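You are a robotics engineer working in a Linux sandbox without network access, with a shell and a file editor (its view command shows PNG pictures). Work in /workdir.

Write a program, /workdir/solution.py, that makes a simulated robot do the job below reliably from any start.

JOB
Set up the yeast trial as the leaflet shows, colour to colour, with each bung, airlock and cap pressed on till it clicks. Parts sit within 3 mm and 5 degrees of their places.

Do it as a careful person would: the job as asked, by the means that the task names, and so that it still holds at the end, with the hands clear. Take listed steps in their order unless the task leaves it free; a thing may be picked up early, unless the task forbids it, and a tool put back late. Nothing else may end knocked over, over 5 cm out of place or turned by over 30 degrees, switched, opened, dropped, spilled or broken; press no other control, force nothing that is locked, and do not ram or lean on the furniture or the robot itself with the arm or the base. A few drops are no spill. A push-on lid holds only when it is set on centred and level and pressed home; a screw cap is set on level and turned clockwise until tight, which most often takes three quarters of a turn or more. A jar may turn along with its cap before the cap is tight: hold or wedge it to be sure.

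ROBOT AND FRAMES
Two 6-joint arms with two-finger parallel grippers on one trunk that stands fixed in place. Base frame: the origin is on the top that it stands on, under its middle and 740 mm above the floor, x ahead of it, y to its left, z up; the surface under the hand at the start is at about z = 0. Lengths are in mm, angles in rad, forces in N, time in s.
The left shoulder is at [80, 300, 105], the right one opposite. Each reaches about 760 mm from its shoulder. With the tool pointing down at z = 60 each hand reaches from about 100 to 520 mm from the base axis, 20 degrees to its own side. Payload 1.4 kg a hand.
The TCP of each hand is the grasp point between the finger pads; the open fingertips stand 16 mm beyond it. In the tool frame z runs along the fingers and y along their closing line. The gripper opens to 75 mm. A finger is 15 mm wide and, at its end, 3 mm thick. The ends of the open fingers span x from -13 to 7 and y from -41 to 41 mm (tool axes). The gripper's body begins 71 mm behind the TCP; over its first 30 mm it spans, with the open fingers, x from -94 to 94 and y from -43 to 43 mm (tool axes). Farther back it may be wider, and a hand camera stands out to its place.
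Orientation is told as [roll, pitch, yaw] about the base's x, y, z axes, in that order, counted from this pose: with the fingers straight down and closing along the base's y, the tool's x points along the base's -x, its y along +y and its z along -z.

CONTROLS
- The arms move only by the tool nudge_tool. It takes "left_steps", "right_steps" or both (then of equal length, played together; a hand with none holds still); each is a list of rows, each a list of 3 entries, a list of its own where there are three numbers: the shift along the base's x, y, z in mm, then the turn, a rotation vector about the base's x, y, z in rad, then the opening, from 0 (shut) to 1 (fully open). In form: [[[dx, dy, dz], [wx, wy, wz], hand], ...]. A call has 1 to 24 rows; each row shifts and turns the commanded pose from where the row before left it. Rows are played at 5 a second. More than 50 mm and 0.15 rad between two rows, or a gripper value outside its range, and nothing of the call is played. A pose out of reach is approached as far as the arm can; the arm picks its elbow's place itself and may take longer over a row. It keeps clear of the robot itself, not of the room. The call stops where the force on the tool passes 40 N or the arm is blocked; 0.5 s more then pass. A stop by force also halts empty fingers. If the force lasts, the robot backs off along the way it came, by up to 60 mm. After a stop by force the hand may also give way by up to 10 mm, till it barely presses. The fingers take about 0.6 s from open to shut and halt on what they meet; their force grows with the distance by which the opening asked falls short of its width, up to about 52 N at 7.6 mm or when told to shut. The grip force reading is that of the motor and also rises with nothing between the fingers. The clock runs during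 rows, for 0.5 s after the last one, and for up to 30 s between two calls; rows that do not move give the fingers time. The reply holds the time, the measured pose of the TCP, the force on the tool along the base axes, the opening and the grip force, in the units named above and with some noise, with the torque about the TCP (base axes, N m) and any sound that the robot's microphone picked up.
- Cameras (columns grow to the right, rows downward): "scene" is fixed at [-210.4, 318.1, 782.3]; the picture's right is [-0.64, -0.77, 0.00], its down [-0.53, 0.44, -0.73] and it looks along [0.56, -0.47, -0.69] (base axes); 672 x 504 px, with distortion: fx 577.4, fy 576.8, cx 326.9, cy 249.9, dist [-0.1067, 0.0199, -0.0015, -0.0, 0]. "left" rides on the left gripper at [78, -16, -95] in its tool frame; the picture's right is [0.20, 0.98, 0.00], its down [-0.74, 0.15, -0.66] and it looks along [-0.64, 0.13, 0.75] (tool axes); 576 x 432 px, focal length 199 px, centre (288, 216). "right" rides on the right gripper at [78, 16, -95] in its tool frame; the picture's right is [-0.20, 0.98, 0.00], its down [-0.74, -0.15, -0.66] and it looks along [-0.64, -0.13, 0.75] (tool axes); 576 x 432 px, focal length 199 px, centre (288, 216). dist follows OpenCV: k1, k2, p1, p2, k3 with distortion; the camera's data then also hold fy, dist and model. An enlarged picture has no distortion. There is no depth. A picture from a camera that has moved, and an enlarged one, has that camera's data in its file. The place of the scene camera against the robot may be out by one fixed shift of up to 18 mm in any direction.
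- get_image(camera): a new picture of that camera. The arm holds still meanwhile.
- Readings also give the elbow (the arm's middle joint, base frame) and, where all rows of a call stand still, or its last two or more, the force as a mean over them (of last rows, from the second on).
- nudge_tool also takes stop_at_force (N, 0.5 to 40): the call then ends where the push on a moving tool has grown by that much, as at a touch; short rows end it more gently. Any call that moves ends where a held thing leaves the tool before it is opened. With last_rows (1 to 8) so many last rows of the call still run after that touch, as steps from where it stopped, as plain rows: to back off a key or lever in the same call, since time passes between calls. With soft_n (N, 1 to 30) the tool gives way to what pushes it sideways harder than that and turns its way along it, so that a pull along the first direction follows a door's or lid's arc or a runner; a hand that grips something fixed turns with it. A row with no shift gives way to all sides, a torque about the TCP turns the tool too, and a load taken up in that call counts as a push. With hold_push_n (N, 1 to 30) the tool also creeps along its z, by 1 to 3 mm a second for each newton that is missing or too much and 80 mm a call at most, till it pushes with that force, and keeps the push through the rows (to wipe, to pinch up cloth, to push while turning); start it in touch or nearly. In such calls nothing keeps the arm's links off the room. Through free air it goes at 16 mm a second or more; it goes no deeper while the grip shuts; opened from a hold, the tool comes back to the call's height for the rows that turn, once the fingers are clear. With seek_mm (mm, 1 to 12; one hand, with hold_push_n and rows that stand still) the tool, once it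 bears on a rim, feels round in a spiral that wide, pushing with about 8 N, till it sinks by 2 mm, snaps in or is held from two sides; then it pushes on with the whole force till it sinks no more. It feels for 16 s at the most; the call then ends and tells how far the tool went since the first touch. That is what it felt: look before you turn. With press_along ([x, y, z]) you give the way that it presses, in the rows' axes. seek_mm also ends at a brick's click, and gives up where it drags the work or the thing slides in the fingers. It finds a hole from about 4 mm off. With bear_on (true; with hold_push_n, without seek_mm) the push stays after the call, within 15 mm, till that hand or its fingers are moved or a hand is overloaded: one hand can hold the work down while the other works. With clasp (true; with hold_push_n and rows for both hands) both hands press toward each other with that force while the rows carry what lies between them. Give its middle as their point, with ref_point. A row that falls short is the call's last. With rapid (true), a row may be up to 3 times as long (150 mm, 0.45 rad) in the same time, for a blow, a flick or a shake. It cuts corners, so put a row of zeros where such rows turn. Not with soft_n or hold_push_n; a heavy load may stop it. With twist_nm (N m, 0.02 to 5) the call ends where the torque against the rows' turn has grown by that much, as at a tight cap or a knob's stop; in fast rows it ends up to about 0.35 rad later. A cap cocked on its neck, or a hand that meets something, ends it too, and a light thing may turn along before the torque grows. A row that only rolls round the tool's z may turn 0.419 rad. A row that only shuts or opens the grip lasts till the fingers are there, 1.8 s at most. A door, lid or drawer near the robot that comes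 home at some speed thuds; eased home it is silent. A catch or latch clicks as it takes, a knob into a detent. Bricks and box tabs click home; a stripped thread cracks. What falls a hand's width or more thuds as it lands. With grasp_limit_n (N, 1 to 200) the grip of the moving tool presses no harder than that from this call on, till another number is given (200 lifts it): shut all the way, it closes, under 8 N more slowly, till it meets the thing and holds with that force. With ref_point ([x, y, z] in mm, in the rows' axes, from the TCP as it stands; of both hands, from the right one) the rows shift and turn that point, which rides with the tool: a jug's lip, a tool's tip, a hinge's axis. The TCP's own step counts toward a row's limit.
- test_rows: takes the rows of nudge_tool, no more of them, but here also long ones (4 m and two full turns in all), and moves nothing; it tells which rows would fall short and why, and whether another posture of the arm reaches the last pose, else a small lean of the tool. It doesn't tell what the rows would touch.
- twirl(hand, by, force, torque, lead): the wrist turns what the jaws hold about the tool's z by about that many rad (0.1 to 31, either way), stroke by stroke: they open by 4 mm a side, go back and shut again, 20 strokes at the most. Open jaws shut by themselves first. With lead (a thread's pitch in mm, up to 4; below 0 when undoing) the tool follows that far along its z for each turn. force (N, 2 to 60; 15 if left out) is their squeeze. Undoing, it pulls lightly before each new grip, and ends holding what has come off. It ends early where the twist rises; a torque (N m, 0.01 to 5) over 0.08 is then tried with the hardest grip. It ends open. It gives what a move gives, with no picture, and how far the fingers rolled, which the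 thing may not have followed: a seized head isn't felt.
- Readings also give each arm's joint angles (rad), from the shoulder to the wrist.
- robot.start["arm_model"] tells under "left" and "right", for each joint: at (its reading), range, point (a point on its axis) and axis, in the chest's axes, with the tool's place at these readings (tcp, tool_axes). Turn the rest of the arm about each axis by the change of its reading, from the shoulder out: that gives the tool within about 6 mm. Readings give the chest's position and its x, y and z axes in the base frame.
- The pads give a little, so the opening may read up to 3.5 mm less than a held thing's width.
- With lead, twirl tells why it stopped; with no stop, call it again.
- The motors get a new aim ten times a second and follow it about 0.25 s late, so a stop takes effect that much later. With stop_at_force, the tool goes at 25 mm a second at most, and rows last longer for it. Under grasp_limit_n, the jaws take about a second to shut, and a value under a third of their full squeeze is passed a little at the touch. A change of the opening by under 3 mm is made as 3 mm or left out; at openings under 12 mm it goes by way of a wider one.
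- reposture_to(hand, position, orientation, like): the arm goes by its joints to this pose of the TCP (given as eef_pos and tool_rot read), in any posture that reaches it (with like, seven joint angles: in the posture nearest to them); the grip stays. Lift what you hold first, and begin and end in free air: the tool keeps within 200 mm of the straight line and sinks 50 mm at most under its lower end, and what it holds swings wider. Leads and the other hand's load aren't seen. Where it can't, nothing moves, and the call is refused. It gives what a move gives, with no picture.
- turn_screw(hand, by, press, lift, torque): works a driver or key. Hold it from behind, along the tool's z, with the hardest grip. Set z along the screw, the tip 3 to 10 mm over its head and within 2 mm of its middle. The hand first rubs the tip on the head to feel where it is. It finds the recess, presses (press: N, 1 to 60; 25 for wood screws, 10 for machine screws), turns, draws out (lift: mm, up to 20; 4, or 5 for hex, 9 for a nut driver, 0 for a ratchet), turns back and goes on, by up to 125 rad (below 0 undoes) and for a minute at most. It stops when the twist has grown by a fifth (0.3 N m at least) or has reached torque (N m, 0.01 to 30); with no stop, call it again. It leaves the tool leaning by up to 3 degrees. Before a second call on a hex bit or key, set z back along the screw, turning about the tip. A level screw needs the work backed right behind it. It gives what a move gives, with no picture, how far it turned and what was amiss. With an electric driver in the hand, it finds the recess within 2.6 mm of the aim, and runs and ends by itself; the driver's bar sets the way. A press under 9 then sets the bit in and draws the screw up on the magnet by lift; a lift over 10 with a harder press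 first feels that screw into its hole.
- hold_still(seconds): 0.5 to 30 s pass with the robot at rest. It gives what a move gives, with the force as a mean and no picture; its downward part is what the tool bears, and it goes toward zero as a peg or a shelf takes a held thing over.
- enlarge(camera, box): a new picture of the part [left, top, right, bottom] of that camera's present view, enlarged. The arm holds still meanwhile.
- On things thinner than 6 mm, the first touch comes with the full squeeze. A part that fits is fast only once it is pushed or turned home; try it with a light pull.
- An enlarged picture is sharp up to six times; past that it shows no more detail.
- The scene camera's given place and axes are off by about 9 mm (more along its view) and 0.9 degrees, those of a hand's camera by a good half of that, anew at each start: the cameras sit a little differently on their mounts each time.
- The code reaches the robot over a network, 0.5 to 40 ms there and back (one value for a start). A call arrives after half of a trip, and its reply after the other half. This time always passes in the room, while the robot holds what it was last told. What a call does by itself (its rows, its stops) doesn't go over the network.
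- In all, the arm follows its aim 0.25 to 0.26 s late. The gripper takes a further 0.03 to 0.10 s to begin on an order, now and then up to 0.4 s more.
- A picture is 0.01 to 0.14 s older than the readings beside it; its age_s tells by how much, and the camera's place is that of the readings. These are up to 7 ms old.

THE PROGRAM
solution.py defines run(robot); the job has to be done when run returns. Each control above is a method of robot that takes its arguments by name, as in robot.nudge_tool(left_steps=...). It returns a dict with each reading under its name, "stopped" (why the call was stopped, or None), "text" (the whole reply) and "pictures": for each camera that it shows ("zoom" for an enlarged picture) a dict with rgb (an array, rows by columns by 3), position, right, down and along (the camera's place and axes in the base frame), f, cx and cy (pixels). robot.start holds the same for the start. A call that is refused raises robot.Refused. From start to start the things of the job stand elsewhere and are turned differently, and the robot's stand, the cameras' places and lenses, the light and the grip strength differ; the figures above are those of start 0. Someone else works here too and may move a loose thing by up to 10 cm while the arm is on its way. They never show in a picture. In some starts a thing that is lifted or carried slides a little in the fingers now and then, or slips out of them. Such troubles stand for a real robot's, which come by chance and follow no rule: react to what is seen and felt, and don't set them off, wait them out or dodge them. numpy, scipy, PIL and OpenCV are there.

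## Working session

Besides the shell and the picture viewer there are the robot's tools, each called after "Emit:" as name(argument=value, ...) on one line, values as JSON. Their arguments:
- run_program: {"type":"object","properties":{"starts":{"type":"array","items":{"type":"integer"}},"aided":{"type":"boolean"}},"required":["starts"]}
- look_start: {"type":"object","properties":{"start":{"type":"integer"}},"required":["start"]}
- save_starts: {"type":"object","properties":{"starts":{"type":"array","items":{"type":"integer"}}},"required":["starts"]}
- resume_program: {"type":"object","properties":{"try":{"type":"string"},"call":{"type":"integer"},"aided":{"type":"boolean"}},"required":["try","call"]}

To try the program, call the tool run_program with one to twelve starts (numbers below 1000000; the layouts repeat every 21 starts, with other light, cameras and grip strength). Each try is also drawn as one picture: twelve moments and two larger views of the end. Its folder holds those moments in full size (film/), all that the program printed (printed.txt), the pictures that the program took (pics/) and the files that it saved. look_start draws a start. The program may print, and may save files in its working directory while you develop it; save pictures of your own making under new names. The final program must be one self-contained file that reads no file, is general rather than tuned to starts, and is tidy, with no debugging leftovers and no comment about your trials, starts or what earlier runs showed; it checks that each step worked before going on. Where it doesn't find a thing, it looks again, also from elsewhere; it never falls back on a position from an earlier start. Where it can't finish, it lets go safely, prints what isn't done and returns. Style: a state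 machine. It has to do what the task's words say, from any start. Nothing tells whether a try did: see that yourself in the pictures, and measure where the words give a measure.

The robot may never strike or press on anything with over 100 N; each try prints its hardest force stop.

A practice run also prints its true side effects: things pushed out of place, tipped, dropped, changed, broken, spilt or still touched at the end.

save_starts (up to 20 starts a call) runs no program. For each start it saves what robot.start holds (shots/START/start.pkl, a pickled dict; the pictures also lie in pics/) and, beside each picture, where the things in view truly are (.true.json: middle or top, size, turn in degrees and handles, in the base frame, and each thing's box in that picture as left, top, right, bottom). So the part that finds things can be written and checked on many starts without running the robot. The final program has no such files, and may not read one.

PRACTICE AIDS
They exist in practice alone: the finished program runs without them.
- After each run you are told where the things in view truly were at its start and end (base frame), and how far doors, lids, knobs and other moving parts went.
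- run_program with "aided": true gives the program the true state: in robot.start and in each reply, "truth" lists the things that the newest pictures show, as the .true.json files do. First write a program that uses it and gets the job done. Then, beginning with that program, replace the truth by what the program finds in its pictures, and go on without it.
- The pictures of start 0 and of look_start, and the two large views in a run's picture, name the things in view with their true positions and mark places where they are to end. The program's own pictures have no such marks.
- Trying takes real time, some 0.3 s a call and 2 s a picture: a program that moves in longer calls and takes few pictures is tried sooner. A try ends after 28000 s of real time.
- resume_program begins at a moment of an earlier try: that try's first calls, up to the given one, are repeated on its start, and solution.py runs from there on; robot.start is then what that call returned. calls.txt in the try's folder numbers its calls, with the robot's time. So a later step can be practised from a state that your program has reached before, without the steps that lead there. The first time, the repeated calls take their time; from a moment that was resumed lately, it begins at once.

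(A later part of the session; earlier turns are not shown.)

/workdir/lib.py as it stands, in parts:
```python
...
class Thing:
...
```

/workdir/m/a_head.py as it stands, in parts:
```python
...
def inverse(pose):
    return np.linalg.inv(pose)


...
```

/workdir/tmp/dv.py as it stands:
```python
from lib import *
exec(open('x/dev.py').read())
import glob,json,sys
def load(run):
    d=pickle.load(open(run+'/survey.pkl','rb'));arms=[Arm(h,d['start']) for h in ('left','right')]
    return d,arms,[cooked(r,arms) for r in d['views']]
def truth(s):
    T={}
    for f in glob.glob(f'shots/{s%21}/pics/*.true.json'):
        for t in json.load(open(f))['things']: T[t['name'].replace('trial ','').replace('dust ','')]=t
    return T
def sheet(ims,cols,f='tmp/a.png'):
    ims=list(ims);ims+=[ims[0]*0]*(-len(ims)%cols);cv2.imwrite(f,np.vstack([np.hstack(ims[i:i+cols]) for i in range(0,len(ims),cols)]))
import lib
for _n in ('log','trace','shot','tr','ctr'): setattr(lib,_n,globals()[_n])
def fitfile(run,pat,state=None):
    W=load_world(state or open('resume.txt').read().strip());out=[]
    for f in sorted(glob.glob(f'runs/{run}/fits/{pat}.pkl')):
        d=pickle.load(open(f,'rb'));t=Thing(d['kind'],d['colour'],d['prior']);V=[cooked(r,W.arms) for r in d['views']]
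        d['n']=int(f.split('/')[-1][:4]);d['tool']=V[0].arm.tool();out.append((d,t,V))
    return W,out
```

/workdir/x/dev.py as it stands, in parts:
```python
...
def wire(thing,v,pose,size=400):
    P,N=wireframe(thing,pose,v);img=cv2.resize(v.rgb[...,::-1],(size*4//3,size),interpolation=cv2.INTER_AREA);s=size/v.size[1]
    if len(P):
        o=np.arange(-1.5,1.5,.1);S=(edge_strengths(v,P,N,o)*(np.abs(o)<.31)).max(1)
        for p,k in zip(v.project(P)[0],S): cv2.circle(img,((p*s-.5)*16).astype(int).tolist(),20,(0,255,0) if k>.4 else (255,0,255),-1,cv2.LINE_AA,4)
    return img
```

```bash
cd /workdir && cut -c1-175 runs/020_start1/log.txt | grep -v settle | head -170
```

```text
[235 0s] SURVEY 
[235 0s] CHOOSE 
[235 0s]    move red bung left seat 4.24 tilt 20.0 [-13.3  21.4  10.4  46.6 -14.6  43.7]
[235 0s] APPROACH red bung
[238 336s]    measure red bung 0.87 [437.2 196.1  13.8] lean 0.4 d [ 1.4 -0.6 -0.1] T0:[423.0, 197.0, 14.0] tilt 0 yaw -18.0
[242 339s]    measure red bung 0.87 [436.3 194.6  14.1] lean 0.4 d [-0.9 -1.5  0.2] T0:[423.0, 197.0, 14.0] tilt 0 yaw -18.0
[242 339s] GRIP red bung
[245 344s]    grip 35.0 8.4 [-0.9  0.6  0.4]
[247 346s]    measure red bung 0.54 [431.9 203.1  61.4] lean 0.4 d [ 1.6 -0.1 -1.2] T0:[417.0, 204.0, 62.0] tilt 1 yaw -18.0
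[247 346s] CARRY red bung
[247 346s]    stance 3.15 [-32.6  13.8  -7.1  65.6   0.8  -3.7]
[248 349s] LINE_UP red bung
[250 350s]    measure red bung 0.72 [380.   96.3 163.3] lean 0.4 d [-0.9  0.2  0.8] T0:[367.0, 97.0, 164.0] tilt 1 yaw 12.0
[251 350s]    measure red bottle 0.19 [381.1  96.3  72.5] lean 0.9 d [1.4 0.  1.4] T0:[369.0, 96.0, 72.0] tilt 0 yaw 173.0
[253 351s]    measure red bung 0.75 [378.9  95.9 156.3] lean 0.3 d [-0.3  0.5  0.4] T0:[365.0, 95.0, 156.0] tilt 0 yaw 12.0
[254 351s]    measure red bottle 0.19 [381.7  96.5  72.7] lean 0.9 d [ 1.8 -0.1  1.6] T0:[369.0, 96.0, 72.0] tilt 0 yaw 173.0
[261 356s] INSERT red bung
[262 357s]    in [ 0.2 -0.1  2.1] [-0.1 -0.3  0.2] F [-2.3  2.5  8.8] w 37.4 T0:[367.0, 97.0, 146.0] tilt 3 yaw 12.0
[263 358s]    in [2.7 0.8 0.2] [ 0.3 -0.6  0.3] F [ 0.4  0.4 10. ] w 37.1 T0:[369.0, 97.0, 142.0] tilt 8 yaw 11.0
[264 359s] RELEASE red bung
[266 362s] CHECK red bung
[267 362s]    measure red bung 0.77 [381.4  97.  141.9] lean 8.4 d [-0.9  2.2  2. ] T0:[369.0, 97.0, 142.0] tilt 8 yaw 10.0
[268 362s]    measure red bottle 0.17 [380.8  95.9  72.3] lean 0.8 d [ 1.1 -0.3  1.3] T0:[369.0, 96.0, 72.0] tilt 0 yaw 174.0
[268 362s]    check [-1.9  1.4  7. ] 8.44 False
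[268 362s] PRESS red bung
[268 362s]    stance 2.69 [-32.2  16.1 -14.7  70.9   0.4  -3.3]
[273 367s]    push 6 off [-2.2  0.6 -0.1] [ 0.2  0.3 -0.3] F [ 1.4 -0.5  8.8] w 19.2 T0:[369.0, 97.0, 142.0] tilt 9 yaw 11.0
[274 368s]    push 10 off [-2.1  0.2 -0.8] [ 0.2  0.3 -0.3] F [-2.1  2.1  8.7] w 19.2 T0:[369.0, 97.0, 142.0] tilt 9 yaw 11.0
[275 369s]    push 14 off [-1.3 -0.1 -1.4] [ 0.2  0.1 -0.2] F [-1.7  1.6 12.8] w 19.2 T0:[370.0, 97.0, 141.0] tilt 11 yaw 11.0
[276 369s]    push 18 off [-0.6 -0.3 -2.5] [ 0.1  0.1 -0.2] F [-0.9  0.9 15.7] w 19.2 T0:[370.0, 97.0, 141.0] tilt 13 yaw 11.0
[277 370s]    push 22 off [ 0.4 -0.3 -3.7] [ 0.1 -0.1 -0.1] F [-0.6  1.5 21. ] w 19.2 T0:[370.0, 96.0, 141.0] tilt 16 yaw 11.0
[278 371s]    push 26 off [-0.3 -0.5 -6.3] [ 0.1 -0.  -0.2] F [-1.1  1.9 23. ] w 19.2 T0:[371.0, 96.0, 141.0] tilt 17 yaw 12.0
[279 372s]    push 30 off [ 0.  -0.6 -9.2] [ 0.2  0.1 -0. ] F [-1.9  1.9 26.4] w 19.2 T0:[371.0, 96.0, 141.0] tilt 17 yaw 12.0
[280 372s]    push 34 off [ -0.3  -0.7 -10.6] [ 0.  -0.1 -0.2] F [-2.4  2.1 36.3] w 19.2 T0:[371.0, 96.0, 141.0] tilt 17 yaw 12.0
[281 373s]    push 38 off [ -0.5  -1.3 -11.3] [ 0.2 -0.2 -0.2] F [-3.4  3.1 37.5] w 19.2 T0:[371.0, 96.0, 140.0] tilt 17 yaw 12.0
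[282 374s] STOP stopped in row 1 (left hand): the force on the tool passed its limit at 43 N (the readings are from after the stop); the commanded pose is now the measured one
[282 374s]    push 42 off [-2.6  0.1 -5.4] [-0.2 -0.6 -0.3] F [-3.5  1.9 15.1] w 19.2 T0:[369.0, 97.0, 138.0] tilt 7 yaw 9.0
[283 375s] CHECK red bung
[284 375s]    measure red bung 0.86 [382.2  97.8 138.1] lean 5.4 d [ 1.5  0.6 -3.9] T0:[368.0, 97.0, 138.0] tilt 5 yaw 7.0
[285 375s]    measure red bottle 0.19 [381.6  97.6  72.8] lean 0.8 d [1.8 1.4 1.7] T0:[369.0, 96.0, 72.0] tilt 0 yaw 174.0
[285 375s]    check [-0.9  2.8  3.1] 5.36 False
[285 375s] PRESS red bung
[285 375s]    stance 2.76 [-32.1  15.8 -13.5  69.9   0.3  -3.2]
[290 380s]    push 6 off [ 0.2  1.1 -0.4] [0.5 0.5 0.2] F [ 0.  -0.2  5.2] w 19.2 T0:[369.0, 97.0, 138.0] tilt 5 yaw 7.0
[291 381s]    push 10 off [ 0.3  0.9 -1. ] [0.4 0.3 0.3] F [ 2.2  0.2 10.4] w 19.2 T0:[369.0, 97.0, 138.0] tilt 6 yaw 6.0
[292 382s]    push 14 off [ 0.8  1.2 -2. ] [0.4 0.3 0.3] F [-0.5  1.5 11.3] w 19.2 T0:[369.0, 97.0, 138.0] tilt 6 yaw 5.0
[293 382s]    push 18 off [ 0.5  1.3 -2.5] [0.5 0.2 0.3] F [-1.8  0.4 17.1] w 19.2 T0:[369.0, 97.0, 138.0] tilt 6 yaw 5.0
[294 383s]    push 22 off [ 0.8  1.6 -3.4] [0.2 0.4 0.2] F [-1.3  0.3 22.4] w 19.2 T0:[369.0, 97.0, 137.0] tilt 5 yaw 5.0
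[295 384s]    push 26 off [ 0.8  1.1 -6.3] [0.4 0.6 0.1] F [-3.4  1.1 22.8] w 19.2 T0:[369.0, 97.0, 137.0] tilt 5 yaw 4.0
[296 385s]    push 30 off [-0.   1.9 -9.4] [ 0.6  0.8 -0.1] F [-1.4  1.1 28.6] w 19.2 T0:[369.0, 97.0, 137.0] tilt 5 yaw 4.0
[297 385s]    push 34 off [ -0.    1.6 -10.6] [ 0.4  0.5 -0.2] F [-3.2  1.1 37.9] w 19.2 T0:[370.0, 97.0, 137.0] tilt 4 yaw 3.0
[298 385s] SOUND heard: snap
[298 386s]    push 38 off [ -0.1   0.4 -12.1] [ 0.3  0.5 -0.2] F [-5.1  2.8 37.6] w 19.2 T0:[370.0, 96.0, 136.0] tilt 0 yaw -5.0
[299 388s] CHECK red bung
[300 388s]    measure red bung 0.86 [382.7  96.5 135.8] lean 0.1 d [ 1.5 -2.2  2.6] T0:[369.0, 96.0, 136.0] tilt 0 yaw -5.0
[301 388s]    measure red bottle 0.14 [382.5  96.5  71.4] lean 0.9 d [ 2.6 -0.1  0.3] T0:[369.0, 96.0, 72.0] tilt 0 yaw 175.0
[301 388s]    check [1.5 1.6 0.7] 0.07 True
[301 388s] CHOOSE red bung
[301 388s]    move yellow bung left seat 4.27 tilt 20.0 [  7.3  -2.8  39.   42.5 -14.5  44.5]
[301 388s] APPROACH yellow bung
[304 392s]    measure yellow bung 0.88 [333.7 320.5  14.3] lean 0.5 d [ 1.2 -0.3  0.4] T0:[320.0, 320.0, 14.0] tilt 0 yaw 117.0
[306 394s]    measure yellow bung 0.79 [334.4 319.3  13.9] lean 0.2 d [ 0.7 -1.1 -0.4] T0:[320.0, 320.0, 14.0] tilt 0 yaw 117.0
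[306 394s] GRIP yellow bung
[312 401s]    grip 32.9 8.3 [1.3 0.6 0.4]
[314 403s]    measure yellow bung 0.58 [324.9 323.1  62.9] lean 0.4 d [-0.7 -2.   0.5] T0:[310.0, 323.0, 62.0] tilt 0 yaw 119.0
[314 403s] CARRY yellow bung
[314 403s]    stance 3.46 [-42.9  26.9 -24.8  69.1   0.8  -4.3]
[315 403s] SOUND heard: thud
[315 406s] STOP stopped in row 10 (left hand): the held thing left the tool; the commanded pose is now the measured one ['heard', 'stops so far', 'stopped in row 10 (left hand
[315 406s] TROUBLE the left arm was stopped on its way
[315 406s] RECOVER yellow bung
[316 407s] CHOOSE yellow bung
[316 407s] SEARCH yellow bung
[323 423s] yellow True []
[323 423s] yellow False []
[335 450s] yellow True [('bung', 490.0, 438.0, 17.0, 0.46)]
[335 450s] yellow False [('bung', 489.0, 439.0, 17.0, 0.81)]
[335 450s]    found yellow bung [487.  436.1  14.9] lean 58.6 T0:[473.0, 434.0, 16.0] tilt 63 yaw 88.0
[335 450s] CHOOSE yellow bung
[335 450s]    move blue bung left seat 4.93 tilt 30.0 [ -1.7 -17.4  51.7  53.8  29.7 -81.5]
[335 450s] APPROACH blue bung
[338 457s]    measure blue bung 0.88 [254.  344.7  14.5] lean 0.3 d [0.  0.9 0.2] T0:[241.0, 343.0, 14.0] tilt 0 yaw 56.0
[340 458s]    measure blue bung 0.87 [254.1 345.2  14.6] lean 0.2 d [0.1 0.5 0.1] T0:[241.0, 343.0, 14.0] tilt 0 yaw 56.0
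[340 458s] GRIP blue bung
[345 464s]    grip 32.9 14.4 [ 0.9 -0.4  0.2]
[346 466s] STOP stopped in row 6 (left hand): the held thing left the tool; the commanded pose is now the measured one ['stops so far', 'stopped in row 6 (left hand)']
[346 466s] TROUBLE the blue bung did not come away
[346 466s] RECOVER blue bung
[349 471s] CHOOSE blue bung
[349 471s] SEARCH blue bung
[357 486s] blue True [('bung', 254.0, 335.0, 18.0, 0.97)]
[357 486s] blue False []
[357 486s]    found blue bung [254.1 335.4  13.9] lean 0.0 T0:[241.0, 334.0, 14.0] tilt 0 yaw 58.0
[357 486s] CHOOSE blue bung
[357 486s]    move blue bung left seat 4.93 tilt 30.0 [ -4.3 -16.7  51.3  55.   29.9 -84.6]
[357 486s] APPROACH blue bung
[360 491s]    measure blue bung 0.89 [253.2 335.9  14.2] lean 0.3 d [-0.9  0.6  0.3] T0:[241.0, 334.0, 14.0] tilt 0 yaw 58.0
[362 493s]    measure blue bung 0.9 [254.2 336.   14.4] lean 0.3 d [1.  0.1 0.2] T0:[241.0, 334.0, 14.0] tilt 0 yaw 58.0
[362 493s] GRIP blue bung
[366 498s]    grip 32.5 8.4 [ 0.8 -0.3  0.5]
[368 500s]    measure blue bung 0.64 [250.1 324.8  63.7] lean 0.1 d [-0.4 -0.   1.1] T0:[238.0, 323.0, 63.0] tilt 0 yaw 58.0
[368 500s] CARRY blue bung
[368 500s]    stance 4.06 [-49.8  36.2 -37.1  62.8  -6.3   8. ]
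[370 510s] LINE_UP blue bung
[374 512s]    measure blue bung 0.83 [379.3 -96.5 161. ] lean 0.1 d [-1.4 -0.   0.1] T0:[367.0, -96.0, 160.0] tilt 0 yaw -83.0
[375 512s]    measure blue bottle 0.16 [380.6 -96.3  74.7] lean 1.1 d [ 0.4 -0.3  3.6] T0:[369.0, -96.0, 72.0] tilt 0 yaw 32.0
[379 514s]    measure blue bung 0.84 [382.3 -97.7 157.1] lean 0.6 d [ 0.1 -0.2  0.1] T0:[369.0, -98.0, 156.0] tilt 0 yaw -83.0
[380 514s]    measure blue bottle 0.15 [381.7 -95.2  74. ] lean 0.9 d [1.5 1.1 2.9] T0:[369.0, -96.0, 72.0] tilt 0 yaw 32.0
[389 522s] INSERT blue bung
[390 524s]    in [-0.5  1.9  4.3] [-0.4 -0.3 -0. ] F [ 0.9 -1.1  7.4] w 35.0 T0:[367.0, -95.0, 147.0] tilt 1 yaw -83.0
[390 524s] LINE_UP blue bung
[394 526s]    measure blue bung 0.83 [379.7 -95.7 161.7] lean 2.4 d [-0.4  0.5  0.1] T0:[368.0, -95.0, 161.0] tilt 3 yaw -83.0
[395 526s]    measure blue bottle 0.16 [381.6 -95.4  73.9] lean 0.9 d [0.9 0.5 2.9] T0:[371.0, -95.0, 72.0] tilt 0 yaw 28.0
[399 528s]    measure blue bung 0.82 [380.5 -97.9 155.4] lean 0.5 d [ 0.1  0.1 -0.3] T0:[369.0, -97.0, 154.0] tilt 0 yaw -83.0
[400 528s]    measure blue bottle 0.13 [381.7 -96.8  73.3] lean 0.8 d [ 0.6 -0.8  2.2] T0:[371.0, -95.0, 72.0] tilt 0 yaw 28.0
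[407 534s] INSERT blue bung
[408 535s]    in [1.7 0.5 4.8] [-0.3 -0.5  0.1] F [ 0.5 -1.9  6.1] w 35.0 T0:[369.0, -97.0, 148.0] tilt 1 yaw -83.0
[408 535s] LINE_UP blue bung
[412 538s]    measure blue bung 0.81 [379.2 -96.2 164.1] lean 1.5 d [-0.2  0.9  0.6] T0:[368.0, -95.0, 163.0] tilt 2 yaw -83.0
[413 538s]    measure blue bottle 0.17 [381.1 -95.5  74.9] lean 1.2 d [0.6 0.2 3.8] T0:[371.0, -95.0, 72.0] tilt 0 yaw 25.0
[417 540s]    measure blue bung 0.82 [381.7 -96.5 155.5] lean 0.3 d [-0.1 -0.3 -0.1] T0:[369.0, -97.0, 154.0] tilt 0 yaw -83.0
[418 540s]    measure blue bottle 0.15 [383.4 -95.1  73.2] lean 0.7 d [2.6 1.1 2.2] T0:[371.0, -95.0, 72.0] tilt 0 yaw 25.0
[421 543s] INSERT blue bung
[422 544s]    in [-0.4 -1.6  7.3] [-0.5 -0.3 -0.1] F [ 0.8 -0.5  6. ] w 35.0 T0:[368.0, -98.0, 150.0] tilt 0 yaw -83.0
[422 544s] TROUBLE the blue bung does not go in
[422 544s] RECOVER blue bung
[424 546s]    measure blue bung 0.81 [375.7 -86.8 193.4] lean 0.6 d [-0.   0.4  0. ] T0:[362.0, -87.0, 193.0] tilt 1 yaw -83.0
[424 546s] CARRY blue bung
[424 546s]    stance 1.04 [-44.6   1.1  37.3  44.8 -33.5  72.3]
[425 550s] SET_DOWN blue bung
[426 550s]    measure blue bung 0.9 [219.   63.8  36.8] lean 1.3 d [-0.2 -0.6  0.1] T0:[206.0, 65.0, 36.0] tilt 2 yaw -142.0
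[431 554s] RELEASE blue bung
[433 558s] CHECK blue bung
[434 558s]    measure blue bung 0.87 [218.   62.3  15. ] lean 0.3 d [-2.1  2.3  1. ] T0:[206.0, 63.0, 14.0] tilt 0 yaw -143.0
[434 558s] CHOOSE blue bung
[434 558s]    move blue bung right seat 4.14 tilt 20.0 [67.3 19.3 12.3 39.3  1.5  0.2]
[434 558s] APPROACH blue bung
[440 574s]    measure blue bung 0.94 [218.4  63.9  13.6] lean 0.2 d [ 0.5  1.6 -1.4] T0:[206.0, 63.0, 14.0] tilt 0 yaw -143.0
[442 575s]    measure blue bung 0.94 [217.8  64.1  13.7] lean 0.1 d [-0.6  0.2  0. ] T0:[206.0, 63.0, 14.0] tilt 0 yaw -143.0
[442 575s] GRIP blue bung
[446 580s]    grip 34.6 6.5 [ 0.5  0.9 -0.4]
[448 582s]    measure blue bung 0.69 [215.2  56.8  63.8] lean 0.1 d [-1.   1.1  0.6] T0:[201.0, 56.0, 64.0] tilt 0 yaw -142.0
[448 582s] CARRY blue bung
[448 582s]    stance 3.3 [32.7 12.  -5.  63.5 -0.6  5.3]
[449 586s] LINE_UP blue bung
[451 587s]    measure blue bung 0.77 [380.3 -96.3 164.1] lean 0.3 d [-0.7 -0.3  0.3] T0:[368.0, -97.0, 163.0] tilt 0 yaw -178.0
[452 587s]    measure blue bottle 0.25 [383.1 -94.9  72.5] lean 0.5 d [2.5 2.3 1.4] T0:[371.0, -95.0, 72.0] tilt 0 yaw 25.0
[454 588s]    measure blue bung 0.77 [381.5 -97.8 156.5] lean 0.2 d [ 0.1 -0.2 -0.4] T0:[368.0, -97.0, 156.0] tilt 0 yaw -178.0
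[455 588s]    measure blue bottle 0.25 [384.2 -96.2  72.1] lean 0.4 d [3.5 1.1 1. ] T0:[371.0, -95.0, 72.0] tilt 0 yaw 25.0
[459 591s] INSERT blue bung
[460 592s]    in [2.2 3.  4.4] [ 0.7 -1.   0.1] F [1.5 0.  3.5] w 35.3 T0:[369.0, -95.0, 149.0] tilt 9 yaw -175.0
[460 592s] LINE_UP blue bung
[463 594s]    measure blue bung 0.86 [378.7 -98.2 164.5] lean 10.7 d [-3.5 -3.   1.4] T0:[367.0, -99.0, 164.0] tilt 11 yaw -175.0
[464 594s]    measure blue bottle 0.26 [382.9 -94.6  72.9] lean 0.6 d [2.3 2.9 1.8] T0:[371.0, -95.0, 72.0] tilt 0 yaw 25.0
[469 598s]    measure blue bung 0.88 [381.  -95.7 155.7] lean 1.2 d [0.  0.2 0.1] T0:[369.0, -96.0, 155.0] tilt 1 yaw -175.0
[470 598s]    measure blue bottle 0.24 [383.3 -94.8  72.1] lean 0.5 d [2.5 2.5 1. ] T0:[371.0, -95.0, 72.0] tilt 0 yaw 25.0
[474 601s] INSERT blue bung
[475 602s]    in [3.6 1.6 4.1] [ 0.4 -1.4 -0.1] F [1.  0.6 3.9] w 35.0 T0:[370.0, -96.0, 148.0] tilt 12 yaw -173.0
[475 602s] LINE_UP blue bung
[480 606s]    measure blue bung 0.72 [379.3 -98.1 163.6] lean 13.9 d [-4.8 -2.3  1.1] T0:[366.0, -97.0, 164.0] tilt 14 yaw -173.0
[481 606s]    measure blue bottle 0.22 [383.7 -96.1  71.8] lean 0.5 d [2.9 1.3 0.7] T0:[371.0, -95.0, 72.0] tilt 0 yaw 25.0
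[486 609s]    measure blue bung 0.8 [380.7 -96.8 156.7] lean 0.6 d [0.1 0.1 0.1] T0:[369.0, -97.0, 156.0] tilt 0 yaw -173.0
[487 609s]    measure blue bottle 0.2 [382.7 -95.1  72.4] lean 0.7 d [2.3 2.3 1.4] T0:[371.0, -95.0, 72.0] tilt 0 yaw 25.0
[491 613s] INSERT blue bung
[492 614s]    in [ 3.8 -0.1  3.2] [-0.2 -0.7 -0.3] F [-1.3 -1.   4.8] w 35.0 T0:[372.0, -97.0, 147.0] tilt 0 yaw -173.0
[493 615s]    in [5.1 1.6 5.1] [ 0.7 -1.8 -0.1] F [-0.4 -0.9  6.3] w 35.0 T0:[373.0, -97.0, 147.0] tilt 4 yaw -172.0
[493 615s] TROUBLE the blue bung does not go in
[493 615s] RECOVER blue bung
[495 617s]    measure blue bung 0.85 [377.7 -97.7 188.9] lean 4.4 d [-3.4 -1.5  1.5] T0:[367.0, -98.0, 188.0] tilt 7 yaw -172.0
[495 617s] CARRY blue bung
```

```bash
cd /workdir && cut -c1-175 runs/020_start1/log.txt | grep -v settle | tail -n +215 | grep -v measure | tail -42; cat > tmp/q6.py <<'E'
from dv import *
W,F=fitfile(sys.argv[1],'*');ims=[];want=[int(a) for a in sys.argv[2:]]
for d,t,V in F:
    if d['n'] in want:
        v=V[-1];v.arm.held=t if d['held'] else d['load'] and Thing(*d['load'])
        if v.arm.held: v.arm.grasp=inverse(v.arm.held.pose)@d['tool']
        im=wire(t,v,d['pose'],432);cv2.putText(im,str(d['n']),(2,12),0,.5,(255,255,255));ims.append(im)
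sheet(ims,3)
E
./py tmp/q6.py 020_start1 251 254 268 380 455 487
```

```text
[569 686s]    push 6 off [-1.1 -1.  -1.8] [-0.6  0.8 -0.3] F [-0.2  0.2  2.7] w 19.2 T0:[371.0, -95.0, 136.0] tilt 0 yaw -101.0
[570 687s]    push 10 off [-1.3 -1.1 -2.7] [-0.5  0.5 -0.3] F [ 0.5  0.2 12.4] w 19.2 T0:[371.0, -95.0, 136.0] tilt 0 yaw -101.0
[571 688s]    push 14 off [-1.6 -0.5 -3.6] [-0.5  0.4 -0.2] F [-1.  -0.5 15.9] w 19.2 T0:[371.0, -95.0, 136.0] tilt 0 yaw -101.0
[572 689s]    push 18 off [-1.4 -0.9 -4.1] [-0.3  0.4 -0.2] F [-1.1 -1.  20.3] w 19.2 T0:[371.0, -95.0, 136.0] tilt 0 yaw -101.0
[573 689s]    push 22 off [-1.5 -0.3 -6. ] [-0.4  0.3 -0.2] F [-2.8 -0.9 21.7] w 19.2 T0:[372.0, -95.0, 136.0] tilt 0 yaw -101.0
[574 690s]    push 26 off [-2.2 -1.2 -9.8] [-0.6  0.8 -0.2] F [-1.5 -2.  24.1] w 19.2 T0:[372.0, -95.0, 136.0] tilt 0 yaw -101.0
[575 691s]    push 30 off [ -2.3  -0.9 -11.2] [-0.5  0.4 -0.2] F [-2.2 -0.9 35.9] w 19.2 T0:[372.0, -95.0, 136.0] tilt 0 yaw -101.0
[576 692s]    push 34 off [ -2.1  -1.4 -12.2] [-0.5  0.5 -0.2] F [-5.7 -2.1 38.3] w 19.2 T0:[372.0, -95.0, 136.0] tilt 0 yaw -101.0
[577 692s]    push 38 off [ -2.4  -1.3 -12.5] [-0.5  0.4 -0.2] F [-3.8 -1.9 50. ] w 19.2 T0:[372.0, -95.0, 136.0] tilt 0 yaw -101.0
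[578 693s]    push 42 off [-1.9 -0.2 -4.1] [ 0.5 -1.  -0.2] F [-1.8 -2.3 17.3] w 19.2 T0:[372.0, -95.0, 136.0] tilt 0 yaw -101.0
[579 695s] CHECK blue bung
[581 695s]    check [1.6 2.5 0.9] 0.18 False
[581 695s] PRESS blue bung
[581 695s]    stance 2.88 [ 32.7  14.9 -12.4  68.4  -0.7   5.2]
[587 700s]    push 6 off [-3.1 -2.3 -1.9] [-0.9  0.9 -0.2] F [0.3 1.3 8.7] w 19.2 T0:[372.0, -95.0, 136.0] tilt 0 yaw -101.0
[588 701s]    push 10 off [-2.8 -2.9 -3. ] [-0.5  0.6 -0.3] F [-0.3  0.  15.9] w 19.2 T0:[372.0, -95.0, 136.0] tilt 0 yaw -101.0
[589 702s]    push 14 off [-2.7 -3.1 -3.8] [-0.3  0.5 -0.3] F [-2.7 -0.3 19.2] w 19.2 T0:[372.0, -95.0, 136.0] tilt 0 yaw -101.0
[590 703s]    push 18 off [-2.7 -2.6 -6.2] [-0.4  0.7 -0.3] F [-3.  -0.7 22.9] w 19.2 T0:[372.0, -95.0, 136.0] tilt 0 yaw -101.0
[591 704s]    push 22 off [ -3.5  -3.2 -10. ] [-0.7  1.  -0.3] F [-2.6 -1.4 24.9] w 19.2 T0:[372.0, -95.0, 136.0] tilt 0 yaw -101.0
[592 705s]    push 26 off [ -3.6  -3.5 -11.1] [-0.4  0.6 -0.4] F [-3.6 -1.  35.8] w 19.2 T0:[372.0, -95.0, 136.0] tilt 0 yaw -101.0
[593 706s]    push 30 off [-2.9 -2.8 -3.1] [ 0.6 -0.7 -0.3] F [-2.8 -1.8 14.4] w 19.2 T0:[372.0, -95.0, 136.0] tilt 0 yaw -101.0
[594 708s] CHECK blue bung
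[596 708s]    check [2.9 2.8 0.7] 0.16 False
[596 708s] CHOOSE blue bung
[596 708s]    move yellow bung left seat 5.94 tilt 90.0 [ 14.8  25.1   9.   30.4  15.7 -29.2]
[596 708s] APPROACH yellow bung
[602 723s] GRIP yellow bung
[604 728s]    grip 33.2 5.7 [-2.1 -0.7  0.5]
[606 729s] CARRY yellow bung
[606 729s]    stance 4.82 [-65.7  16.1  38.3 -48.9  75.5  -4.9]
[608 738s] LINE_UP yellow bung
[617 743s] INSERT yellow bung
[618 744s]    in [ 0.5 -0.   4.2] [-1.3 -0.7  0.4] F [-0.9  0.4  5.7] w 34.6 T0:[368.0, 2.0, 148.0] tilt 2 yaw 33.0
[618 744s] LINE_UP yellow bung
[629 750s] INSERT yellow bung
[630 752s]    in [0.1 1.  4.1] [-2.1 -0.9  0.9] F [-1.  -0.4  5.4] w 34.6 T0:[368.0, 2.0, 148.0] tilt 3 yaw 34.0
[630 752s] LINE_UP yellow bung
[644 760s] INSERT yellow bung
[645 761s]    in [ 0.2 -1.3  4.9] [-1.2 -0.6  0.5] F [-1.8  1.2  4.1] w 34.6 T0:[367.0, 1.0, 148.0] tilt 2 yaw 34.0
[645 761s] TROUBLE the yellow bung does not go in
[645 761s] RECOVER yellow bung
[647 763s] FINISH yellow bung
```

View /workdir/tmp/a.png

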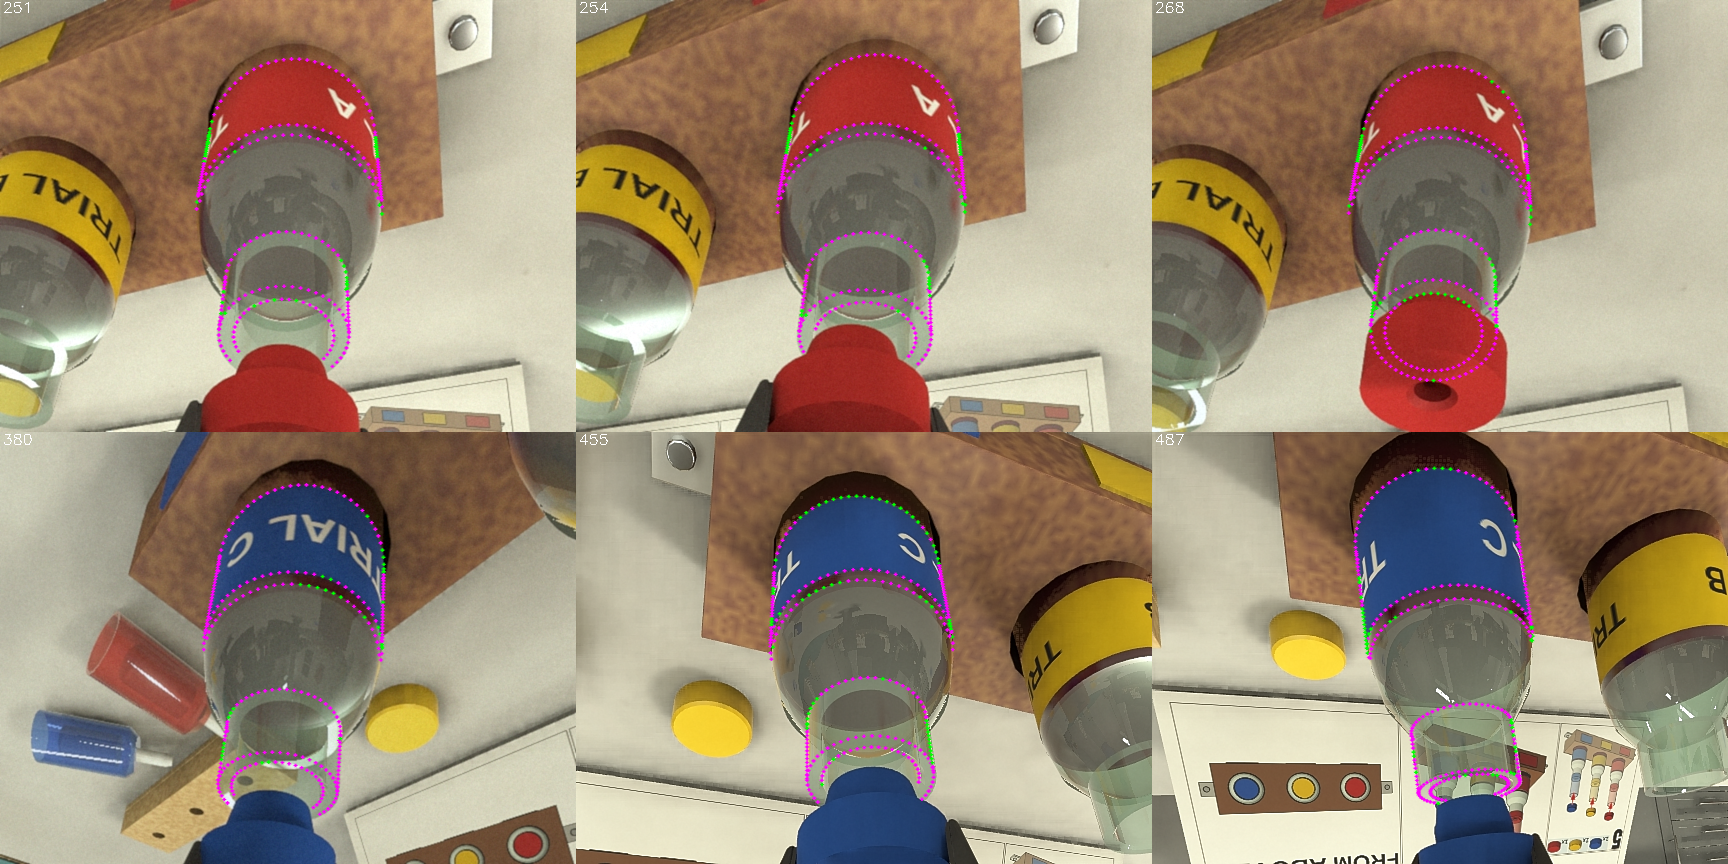

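```bash
cd /workdir && cut -c1-175 runs/020_start1/log.txt | awk -F'[[ ]' '$2>=503 && $2<=569' | grep -v "settle" | tail -48; sed -n '/^\[3[0-9][0-9]/p' runs/019_start1/log.txt | cut -c1-170 | head -58
```

```text
[503 629s] CHOOSE blue bung
[503 629s]    move blue bung right seat 4.14 tilt 20.0 [67.6 19.3 12.3 39.  -2.   9.9]
[503 629s] APPROACH blue bung
[506 634s]    measure blue bung 0.94 [218.9  63.7  14.4] lean 0.2 d [-1.2  0.8 -0.3] T0:[207.0, 63.0, 14.0] tilt 0 yaw -72.0
[508 635s]    measure blue bung 0.93 [218.9  63.5  13.6] lean 0.1 d [-0.  -0.2 -0.8] T0:[207.0, 63.0, 14.0] tilt 0 yaw -72.0
[508 635s] GRIP blue bung
[512 640s]    grip 35.3 6.9 [ 0.4  0.8 -0.4]
[514 642s]    measure blue bung 0.62 [213.8  54.8  60.3] lean 0.8 d [ 1.1  1.5 -0.5] T0:[201.0, 53.0, 60.0] tilt 1 yaw -71.0
[514 642s] CARRY blue bung
[514 642s]    stance 3.34 [33.  11.8 -5.3 63.4 -1.5  5.8]
[515 646s] LINE_UP blue bung
[517 647s]    measure blue bung 0.75 [379.4 -98.2 163.7] lean 0.6 d [-1.3 -0.9  1.3] T0:[367.0, -98.0, 163.0] tilt 0 yaw -101.0
[518 647s]    measure blue bottle 0.23 [383.2 -95.9  72.1] lean 0.4 d [2.5 1.3 1. ] T0:[371.0, -95.0, 72.0] tilt 0 yaw 24.0
[520 648s]    measure blue bung 0.74 [381.1 -95.6 155.8] lean 0.8 d [-0.1 -0.1  0.2] T0:[368.0, -95.0, 155.0] tilt 1 yaw -101.0
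[521 648s]    measure blue bottle 0.24 [383.5 -96.2  72.2] lean 0.5 d [2.7 1.2 1.1] T0:[371.0, -95.0, 72.0] tilt 0 yaw 24.0
[530 655s] INSERT blue bung
[531 657s]    in [1.3 2.4 3.6] [ 1.2 -0.6  0.2] F [ 1.8 -0.6  7.8] w 37.4 T0:[368.0, -95.0, 148.0] tilt 10 yaw -100.0
[531 657s] LINE_UP blue bung
[534 658s]    measure blue bung 0.85 [379.1 -98.5 163.8] lean 12.4 d [-4.2 -2.1  1.3] T0:[367.0, -99.0, 163.0] tilt 13 yaw -100.0
[535 658s]    measure blue bottle 0.26 [383.2 -94.9  72.2] lean 0.5 d [2.7 2.4 1.1] T0:[371.0, -95.0, 72.0] tilt 0 yaw 24.0
[539 661s]    measure blue bung 0.89 [382.2 -95.5 157. ] lean 0.4 d [0.2 0.  0.5] T0:[370.0, -96.0, 156.0] tilt 0 yaw -100.0
[540 661s]    measure blue bottle 0.23 [382.8 -95.   72.2] lean 0.5 d [2.2 2.4 1.1] T0:[371.0, -95.0, 72.0] tilt 0 yaw 24.0
[544 665s] INSERT blue bung
[545 666s]    in [0.8 1.1 1.7] [-0.  -0.1  0.2] F [1.5 0.8 1.2] w 37.1 T0:[369.0, -96.0, 144.0] tilt 0 yaw -100.0
[546 667s]    in [ 0.8 -0.   0.6] [ 0.2 -0.5  0. ] F [2.2 1.6 0.9] w 37.1 T0:[369.0, -96.0, 140.0] tilt 0 yaw -100.0
[547 668s] RELEASE blue bung
[549 670s] CHECK blue bung
[550 670s]    measure blue bung 0.9 [382.3 -95.  136.4] lean 0.1 d [ 1.4  1.9 -3.7] T0:[371.0, -95.0, 136.0] tilt 0 yaw -101.0
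[551 670s]    measure blue bottle 0.22 [382.3 -94.9  71.9] lean 0.6 d [1.6 2.6 0.8] T0:[371.0, -95.0, 72.0] tilt 0 yaw 24.0
[551 670s]    check [0.2 2.3 1.3] 0.08 False
[551 670s] PRESS blue bung
[551 670s]    stance 2.87 [ 32.9  14.7 -12.2  68.5  -0.7   5.4]
[554 674s]    push 6 off [-2.3 -1.2 -1.9] [-0.6  0.4 -0.3] F [0.  1.3 3. ] w 19.2 T0:[371.0, -95.0, 136.0] tilt 0 yaw -101.0
[555 675s]    push 10 off [-2.4 -1.6 -3.2] [-0.3  0.2 -0.3] F [-0.9 -0.5 12.6] w 19.2 T0:[371.0, -95.0, 136.0] tilt 0 yaw -101.0
[556 676s]    push 14 off [-2.2 -1.6 -3.9] [-0.4  0.4 -0.2] F [-4.1 -2.3 17.6] w 19.2 T0:[371.0, -95.0, 136.0] tilt 0 yaw -101.0
[557 677s]    push 18 off [-2.2 -1.9 -4.6] [-0.2  0.1 -0.4] F [-3.  -1.8 22.6] w 19.2 T0:[371.0, -95.0, 136.0] tilt 0 yaw -101.0
[558 677s]    push 22 off [-2.3 -2.1 -6.9] [-0.5  0.5 -0.3] F [-2.8 -1.7 22.5] w 19.2 T0:[371.0, -95.0, 136.0] tilt 0 yaw -101.0
[559 678s]    push 26 off [ -2.6  -2.2 -10.4] [-0.7  0.7 -0.3] F [-2.2 -1.6 26.2] w 19.2 T0:[371.0, -95.0, 136.0] tilt 0 yaw -101.0
[560 679s]    push 30 off [ -2.5  -2.3 -11.7] [-0.7  0.6 -0.3] F [-4.4 -2.2 34.7] w 19.2 T0:[371.0, -95.0, 136.0] tilt 0 yaw -101.0
[561 680s] STOP stopped in row 2 (right hand): the force on the tool passed its limit at 43 N (the readings are from after the stop); the commanded pose is now the measured on
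[561 680s]    push 34 off [-2.3 -1.3 -3.9] [ 0.2 -0.8 -0.3] F [-3.2 -2.  14.7] w 19.2 T0:[371.0, -95.0, 136.0] tilt 0 yaw -101.0
[562 682s] CHECK blue bung
[563 682s]    measure blue bung 0.92 [383.7 -95.5 136.2] lean 0.1 d [ 1.3 -0.5 -0.2] T0:[371.0, -95.0, 136.0] tilt 0 yaw -101.0
[564 682s]    measure blue bottle 0.25 [383.3 -95.7  71.7] lean 0.4 d [2.5 1.5 0.6] T0:[371.0, -95.0, 72.0] tilt 0 yaw 24.0
[564 682s]    check [1.6 2.5 1.1] 0.08 False
[564 682s] PRESS blue bung
[564 682s]    stance 2.88 [ 32.7  14.9 -12.4  68.5  -0.7   5.2]
[569 686s]    push 6 off [-1.1 -1.  -1.8] [-0.6  0.8 -0.3] F [-0.2  0.2  2.7] w 19.2 T0:[371.0, -95.0, 136.0] tilt 0 yaw -101.0
[330 407s]    settle [ 0.5 -2.6 -0.7] [-1.   0.2  0.2] 2 [0.3 0.6 0.3] [-0.5  0.5 -0. ]
[339 414s]    settle [ 2.8 -0.8  0.6] [-0.1 -0.7  0.1] 7 [-0.8  0.5 -0.2] [ 0.4 -0.1 -0.2]
[340 416s] time_s: 415.9
[341 417s] lim 15 36.0 14.1
[342 418s] lim 30 35.7 29.4
[343 420s] lim 45 35.7 39.3
[344 421s] pull [-1.6  3.1 -2.1] 35.7 T0:[368.0, 2.0, 138.0] tilt 1 yaw 108.0 T0:[369.0, 1.0, 72.0] tilt 0 yaw -137.0
[345 422s] pull [-1.3  0.3 -1.7] 35.7 T0:[367.0, 2.0, 141.0] tilt 1 yaw 108.0 T0:[368.0, 1.0, 72.0] tilt 0 yaw -137.0
[346 423s] pull [-2.1  1.9 -1.6] 35.7 T0:[366.0, 3.0, 144.0] tilt 1 yaw 108.0 T0:[369.0, 1.0, 72.0] tilt 1 yaw -140.0
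[349 427s] after T0:[369.0, 2.0, 143.0] tilt 7 yaw 112.0
[352 429s]    settle [ 1.4 -0.9  0.3] [-0.3 -0.6  0.5] 2 [ 0.1 -0.  -0.7] [-0.5 -0.7  0.4]
[357 434s]    settle [ 1.3 -0.4 -4. ] [ 0.3  0.5 -0.3] 4 [-0.4 -0.3 -0.3] [ 0.7  1.5 -0.6]
[358 435s] yellow bung 0 [ 3.5 -1.7  3.7] [-0.3 -1.   0.3] F [-2.7  1.8 15.7] T0:[375.0, -3.0, 142.0] tilt 11 yaw 113.0
[359 436s] yellow bung 3 [ 2.7 -1.8  2.5] [-0.1 -0.8  0.3] F [-1.3  2.5 19.3] T0:[375.0, -2.0, 141.0] tilt 11 yaw 113.0
[360 436s] yellow bung 6 [ 1.1  1.2 -0.1] [ 0.3 -0.2  0.5] F [-2.7  3.3 21.5] T0:[373.0, 0.0, 139.0] tilt 9 yaw 113.0
[361 437s] yellow bung 9 [-1.8  2.9 -1.6] [0.8 0.6 0.3] F [-2.9  2.3 22.1] T0:[370.0, 2.0, 138.0] tilt 7 yaw 113.0
[362 438s] yellow bung 12 [-1.5  2.9 -4.8] [1.2 1.  0.4] F [-2.8  2.9 22.5] T0:[370.0, 2.0, 138.0] tilt 6 yaw 113.0
[363 439s] yellow bung 15 [-2.9  3.4 -8.4] [1.3 1.3 0.3] F [-2.6  3.2 25.4] T0:[371.0, 2.0, 137.0] tilt 5 yaw 113.0
[364 440s] yellow bung 18 [-3.2  3.3 -9.8] [1.1 1.1 0.4] F [-3.8  4.  33.4] T0:[371.0, 2.0, 137.0] tilt 4 yaw 113.0
[365 441s] SOUND heard: snap
[365 441s] yellow bung 21 [ -3.1   4.  -10.7] [1.1 0.9 0.4] F [-4.1  3.5 37.8] T0:[371.0, 2.0, 137.0] tilt 3 yaw 114.0
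[366 442s] STOP stopped in row 2 (left hand): the force on the tool passed its limit at 41 N (the readings are from after the stop); the commanded pose is now the measure
[366 442s] yellow bung 24 [-2.5  3.2 -1.8] [-0.  -0.3  0.6] F [-3.5  2.5 13.3] T0:[372.0, 2.0, 137.0] tilt 2 yaw 114.0
[367 443s] after T0:[371.0, 2.0, 137.0] tilt 2 yaw 116.0
[368 446s]    settle [ 0.1 -0.3  0.8] [-0.1 -0.   0.5] 0 [ 0.1 -0.3  0.8] [-0.1 -0.   0.5]
[377 453s]    settle [1.1 0.3 0.4] [-0.  -0.6 -0.1] 7 [ 1.2 -0.6  1.6] [ 0.5  0.  -0.2]
[378 454s] red bung 0 [-1.5  1.1 -0.1] [0.2 0.4 0.3] F [ 0.7 -0.7  5.8] T0:[372.0, 95.0, 141.0] tilt 2 yaw 4.0
[379 454s] red bung 3 [-1.5  1.2 -0.6] [0.3 0.2 0.3] F [-1.   0.6  5.5] T0:[372.0, 95.0, 141.0] tilt 2 yaw 4.0
[380 455s] red bung 6 [-0.8  0.8 -0.9] [0.4 0.3 0.3] F [-3.3  2.5  7.9] T0:[372.0, 95.0, 141.0] tilt 3 yaw 4.0
[381 456s] red bung 9 [-0.5  1.9 -1.6] [0.6 0.5 0.4] F [-2.9  2.5 11.4] T0:[372.0, 95.0, 141.0] tilt 2 yaw 4.0
[382 457s] red bung 12 [-2.1  2.3 -3.1] [0.6 0.7 0.4] F [-1.7  1.6 17.3] T0:[371.0, 95.0, 140.0] tilt 0 yaw 4.0
[383 458s] red bung 15 [-2.4  2.  -3.9] [0.6 0.6 0.4] F [-2.8  2.5 18.1] T0:[371.0, 95.0, 140.0] tilt 0 yaw 4.0
[384 458s] SOUND heard: snap
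[384 458s] red bung 18 [-1.8  1.7 -7.9] [0.8 0.8 0.3] F [-3.8  3.2 18. ] T0:[371.0, 95.0, 136.0] tilt 0 yaw 4.0
[385 459s] red bung 21 [ -1.6   1.4 -11.8] [0.7 0.7 0.2] F [-5.   1.9 23.3] T0:[371.0, 95.0, 136.0] tilt 0 yaw 4.0
[386 460s] red bung 24 [ -3.1   2.7 -14.5] [0.7 0.7 0.3] F [-4.   2.7 30.1] T0:[371.0, 95.0, 136.0] tilt 0 yaw 4.0
[387 461s] red bung 27 [ -2.9   2.1 -15.4] [0.7 0.7 0.2] F [-6.8  5.7 32.9] T0:[371.0, 95.0, 136.0] tilt 0 yaw 4.0
[388 462s] STOP stopped in row 2 (left hand): the force on the tool passed its limit at 41 N (the readings are from after the stop); the commanded pose is now the measure
[388 462s] red bung 30 [-2.3  1.6 -7.1] [-0.  -0.6  0.3] F [-4.6  2.6 15. ] T0:[371.0, 95.0, 136.0] tilt 0 yaw 4.0
[389 463s] after T0:[371.0, 95.0, 136.0] tilt 0 yaw 4.0
```

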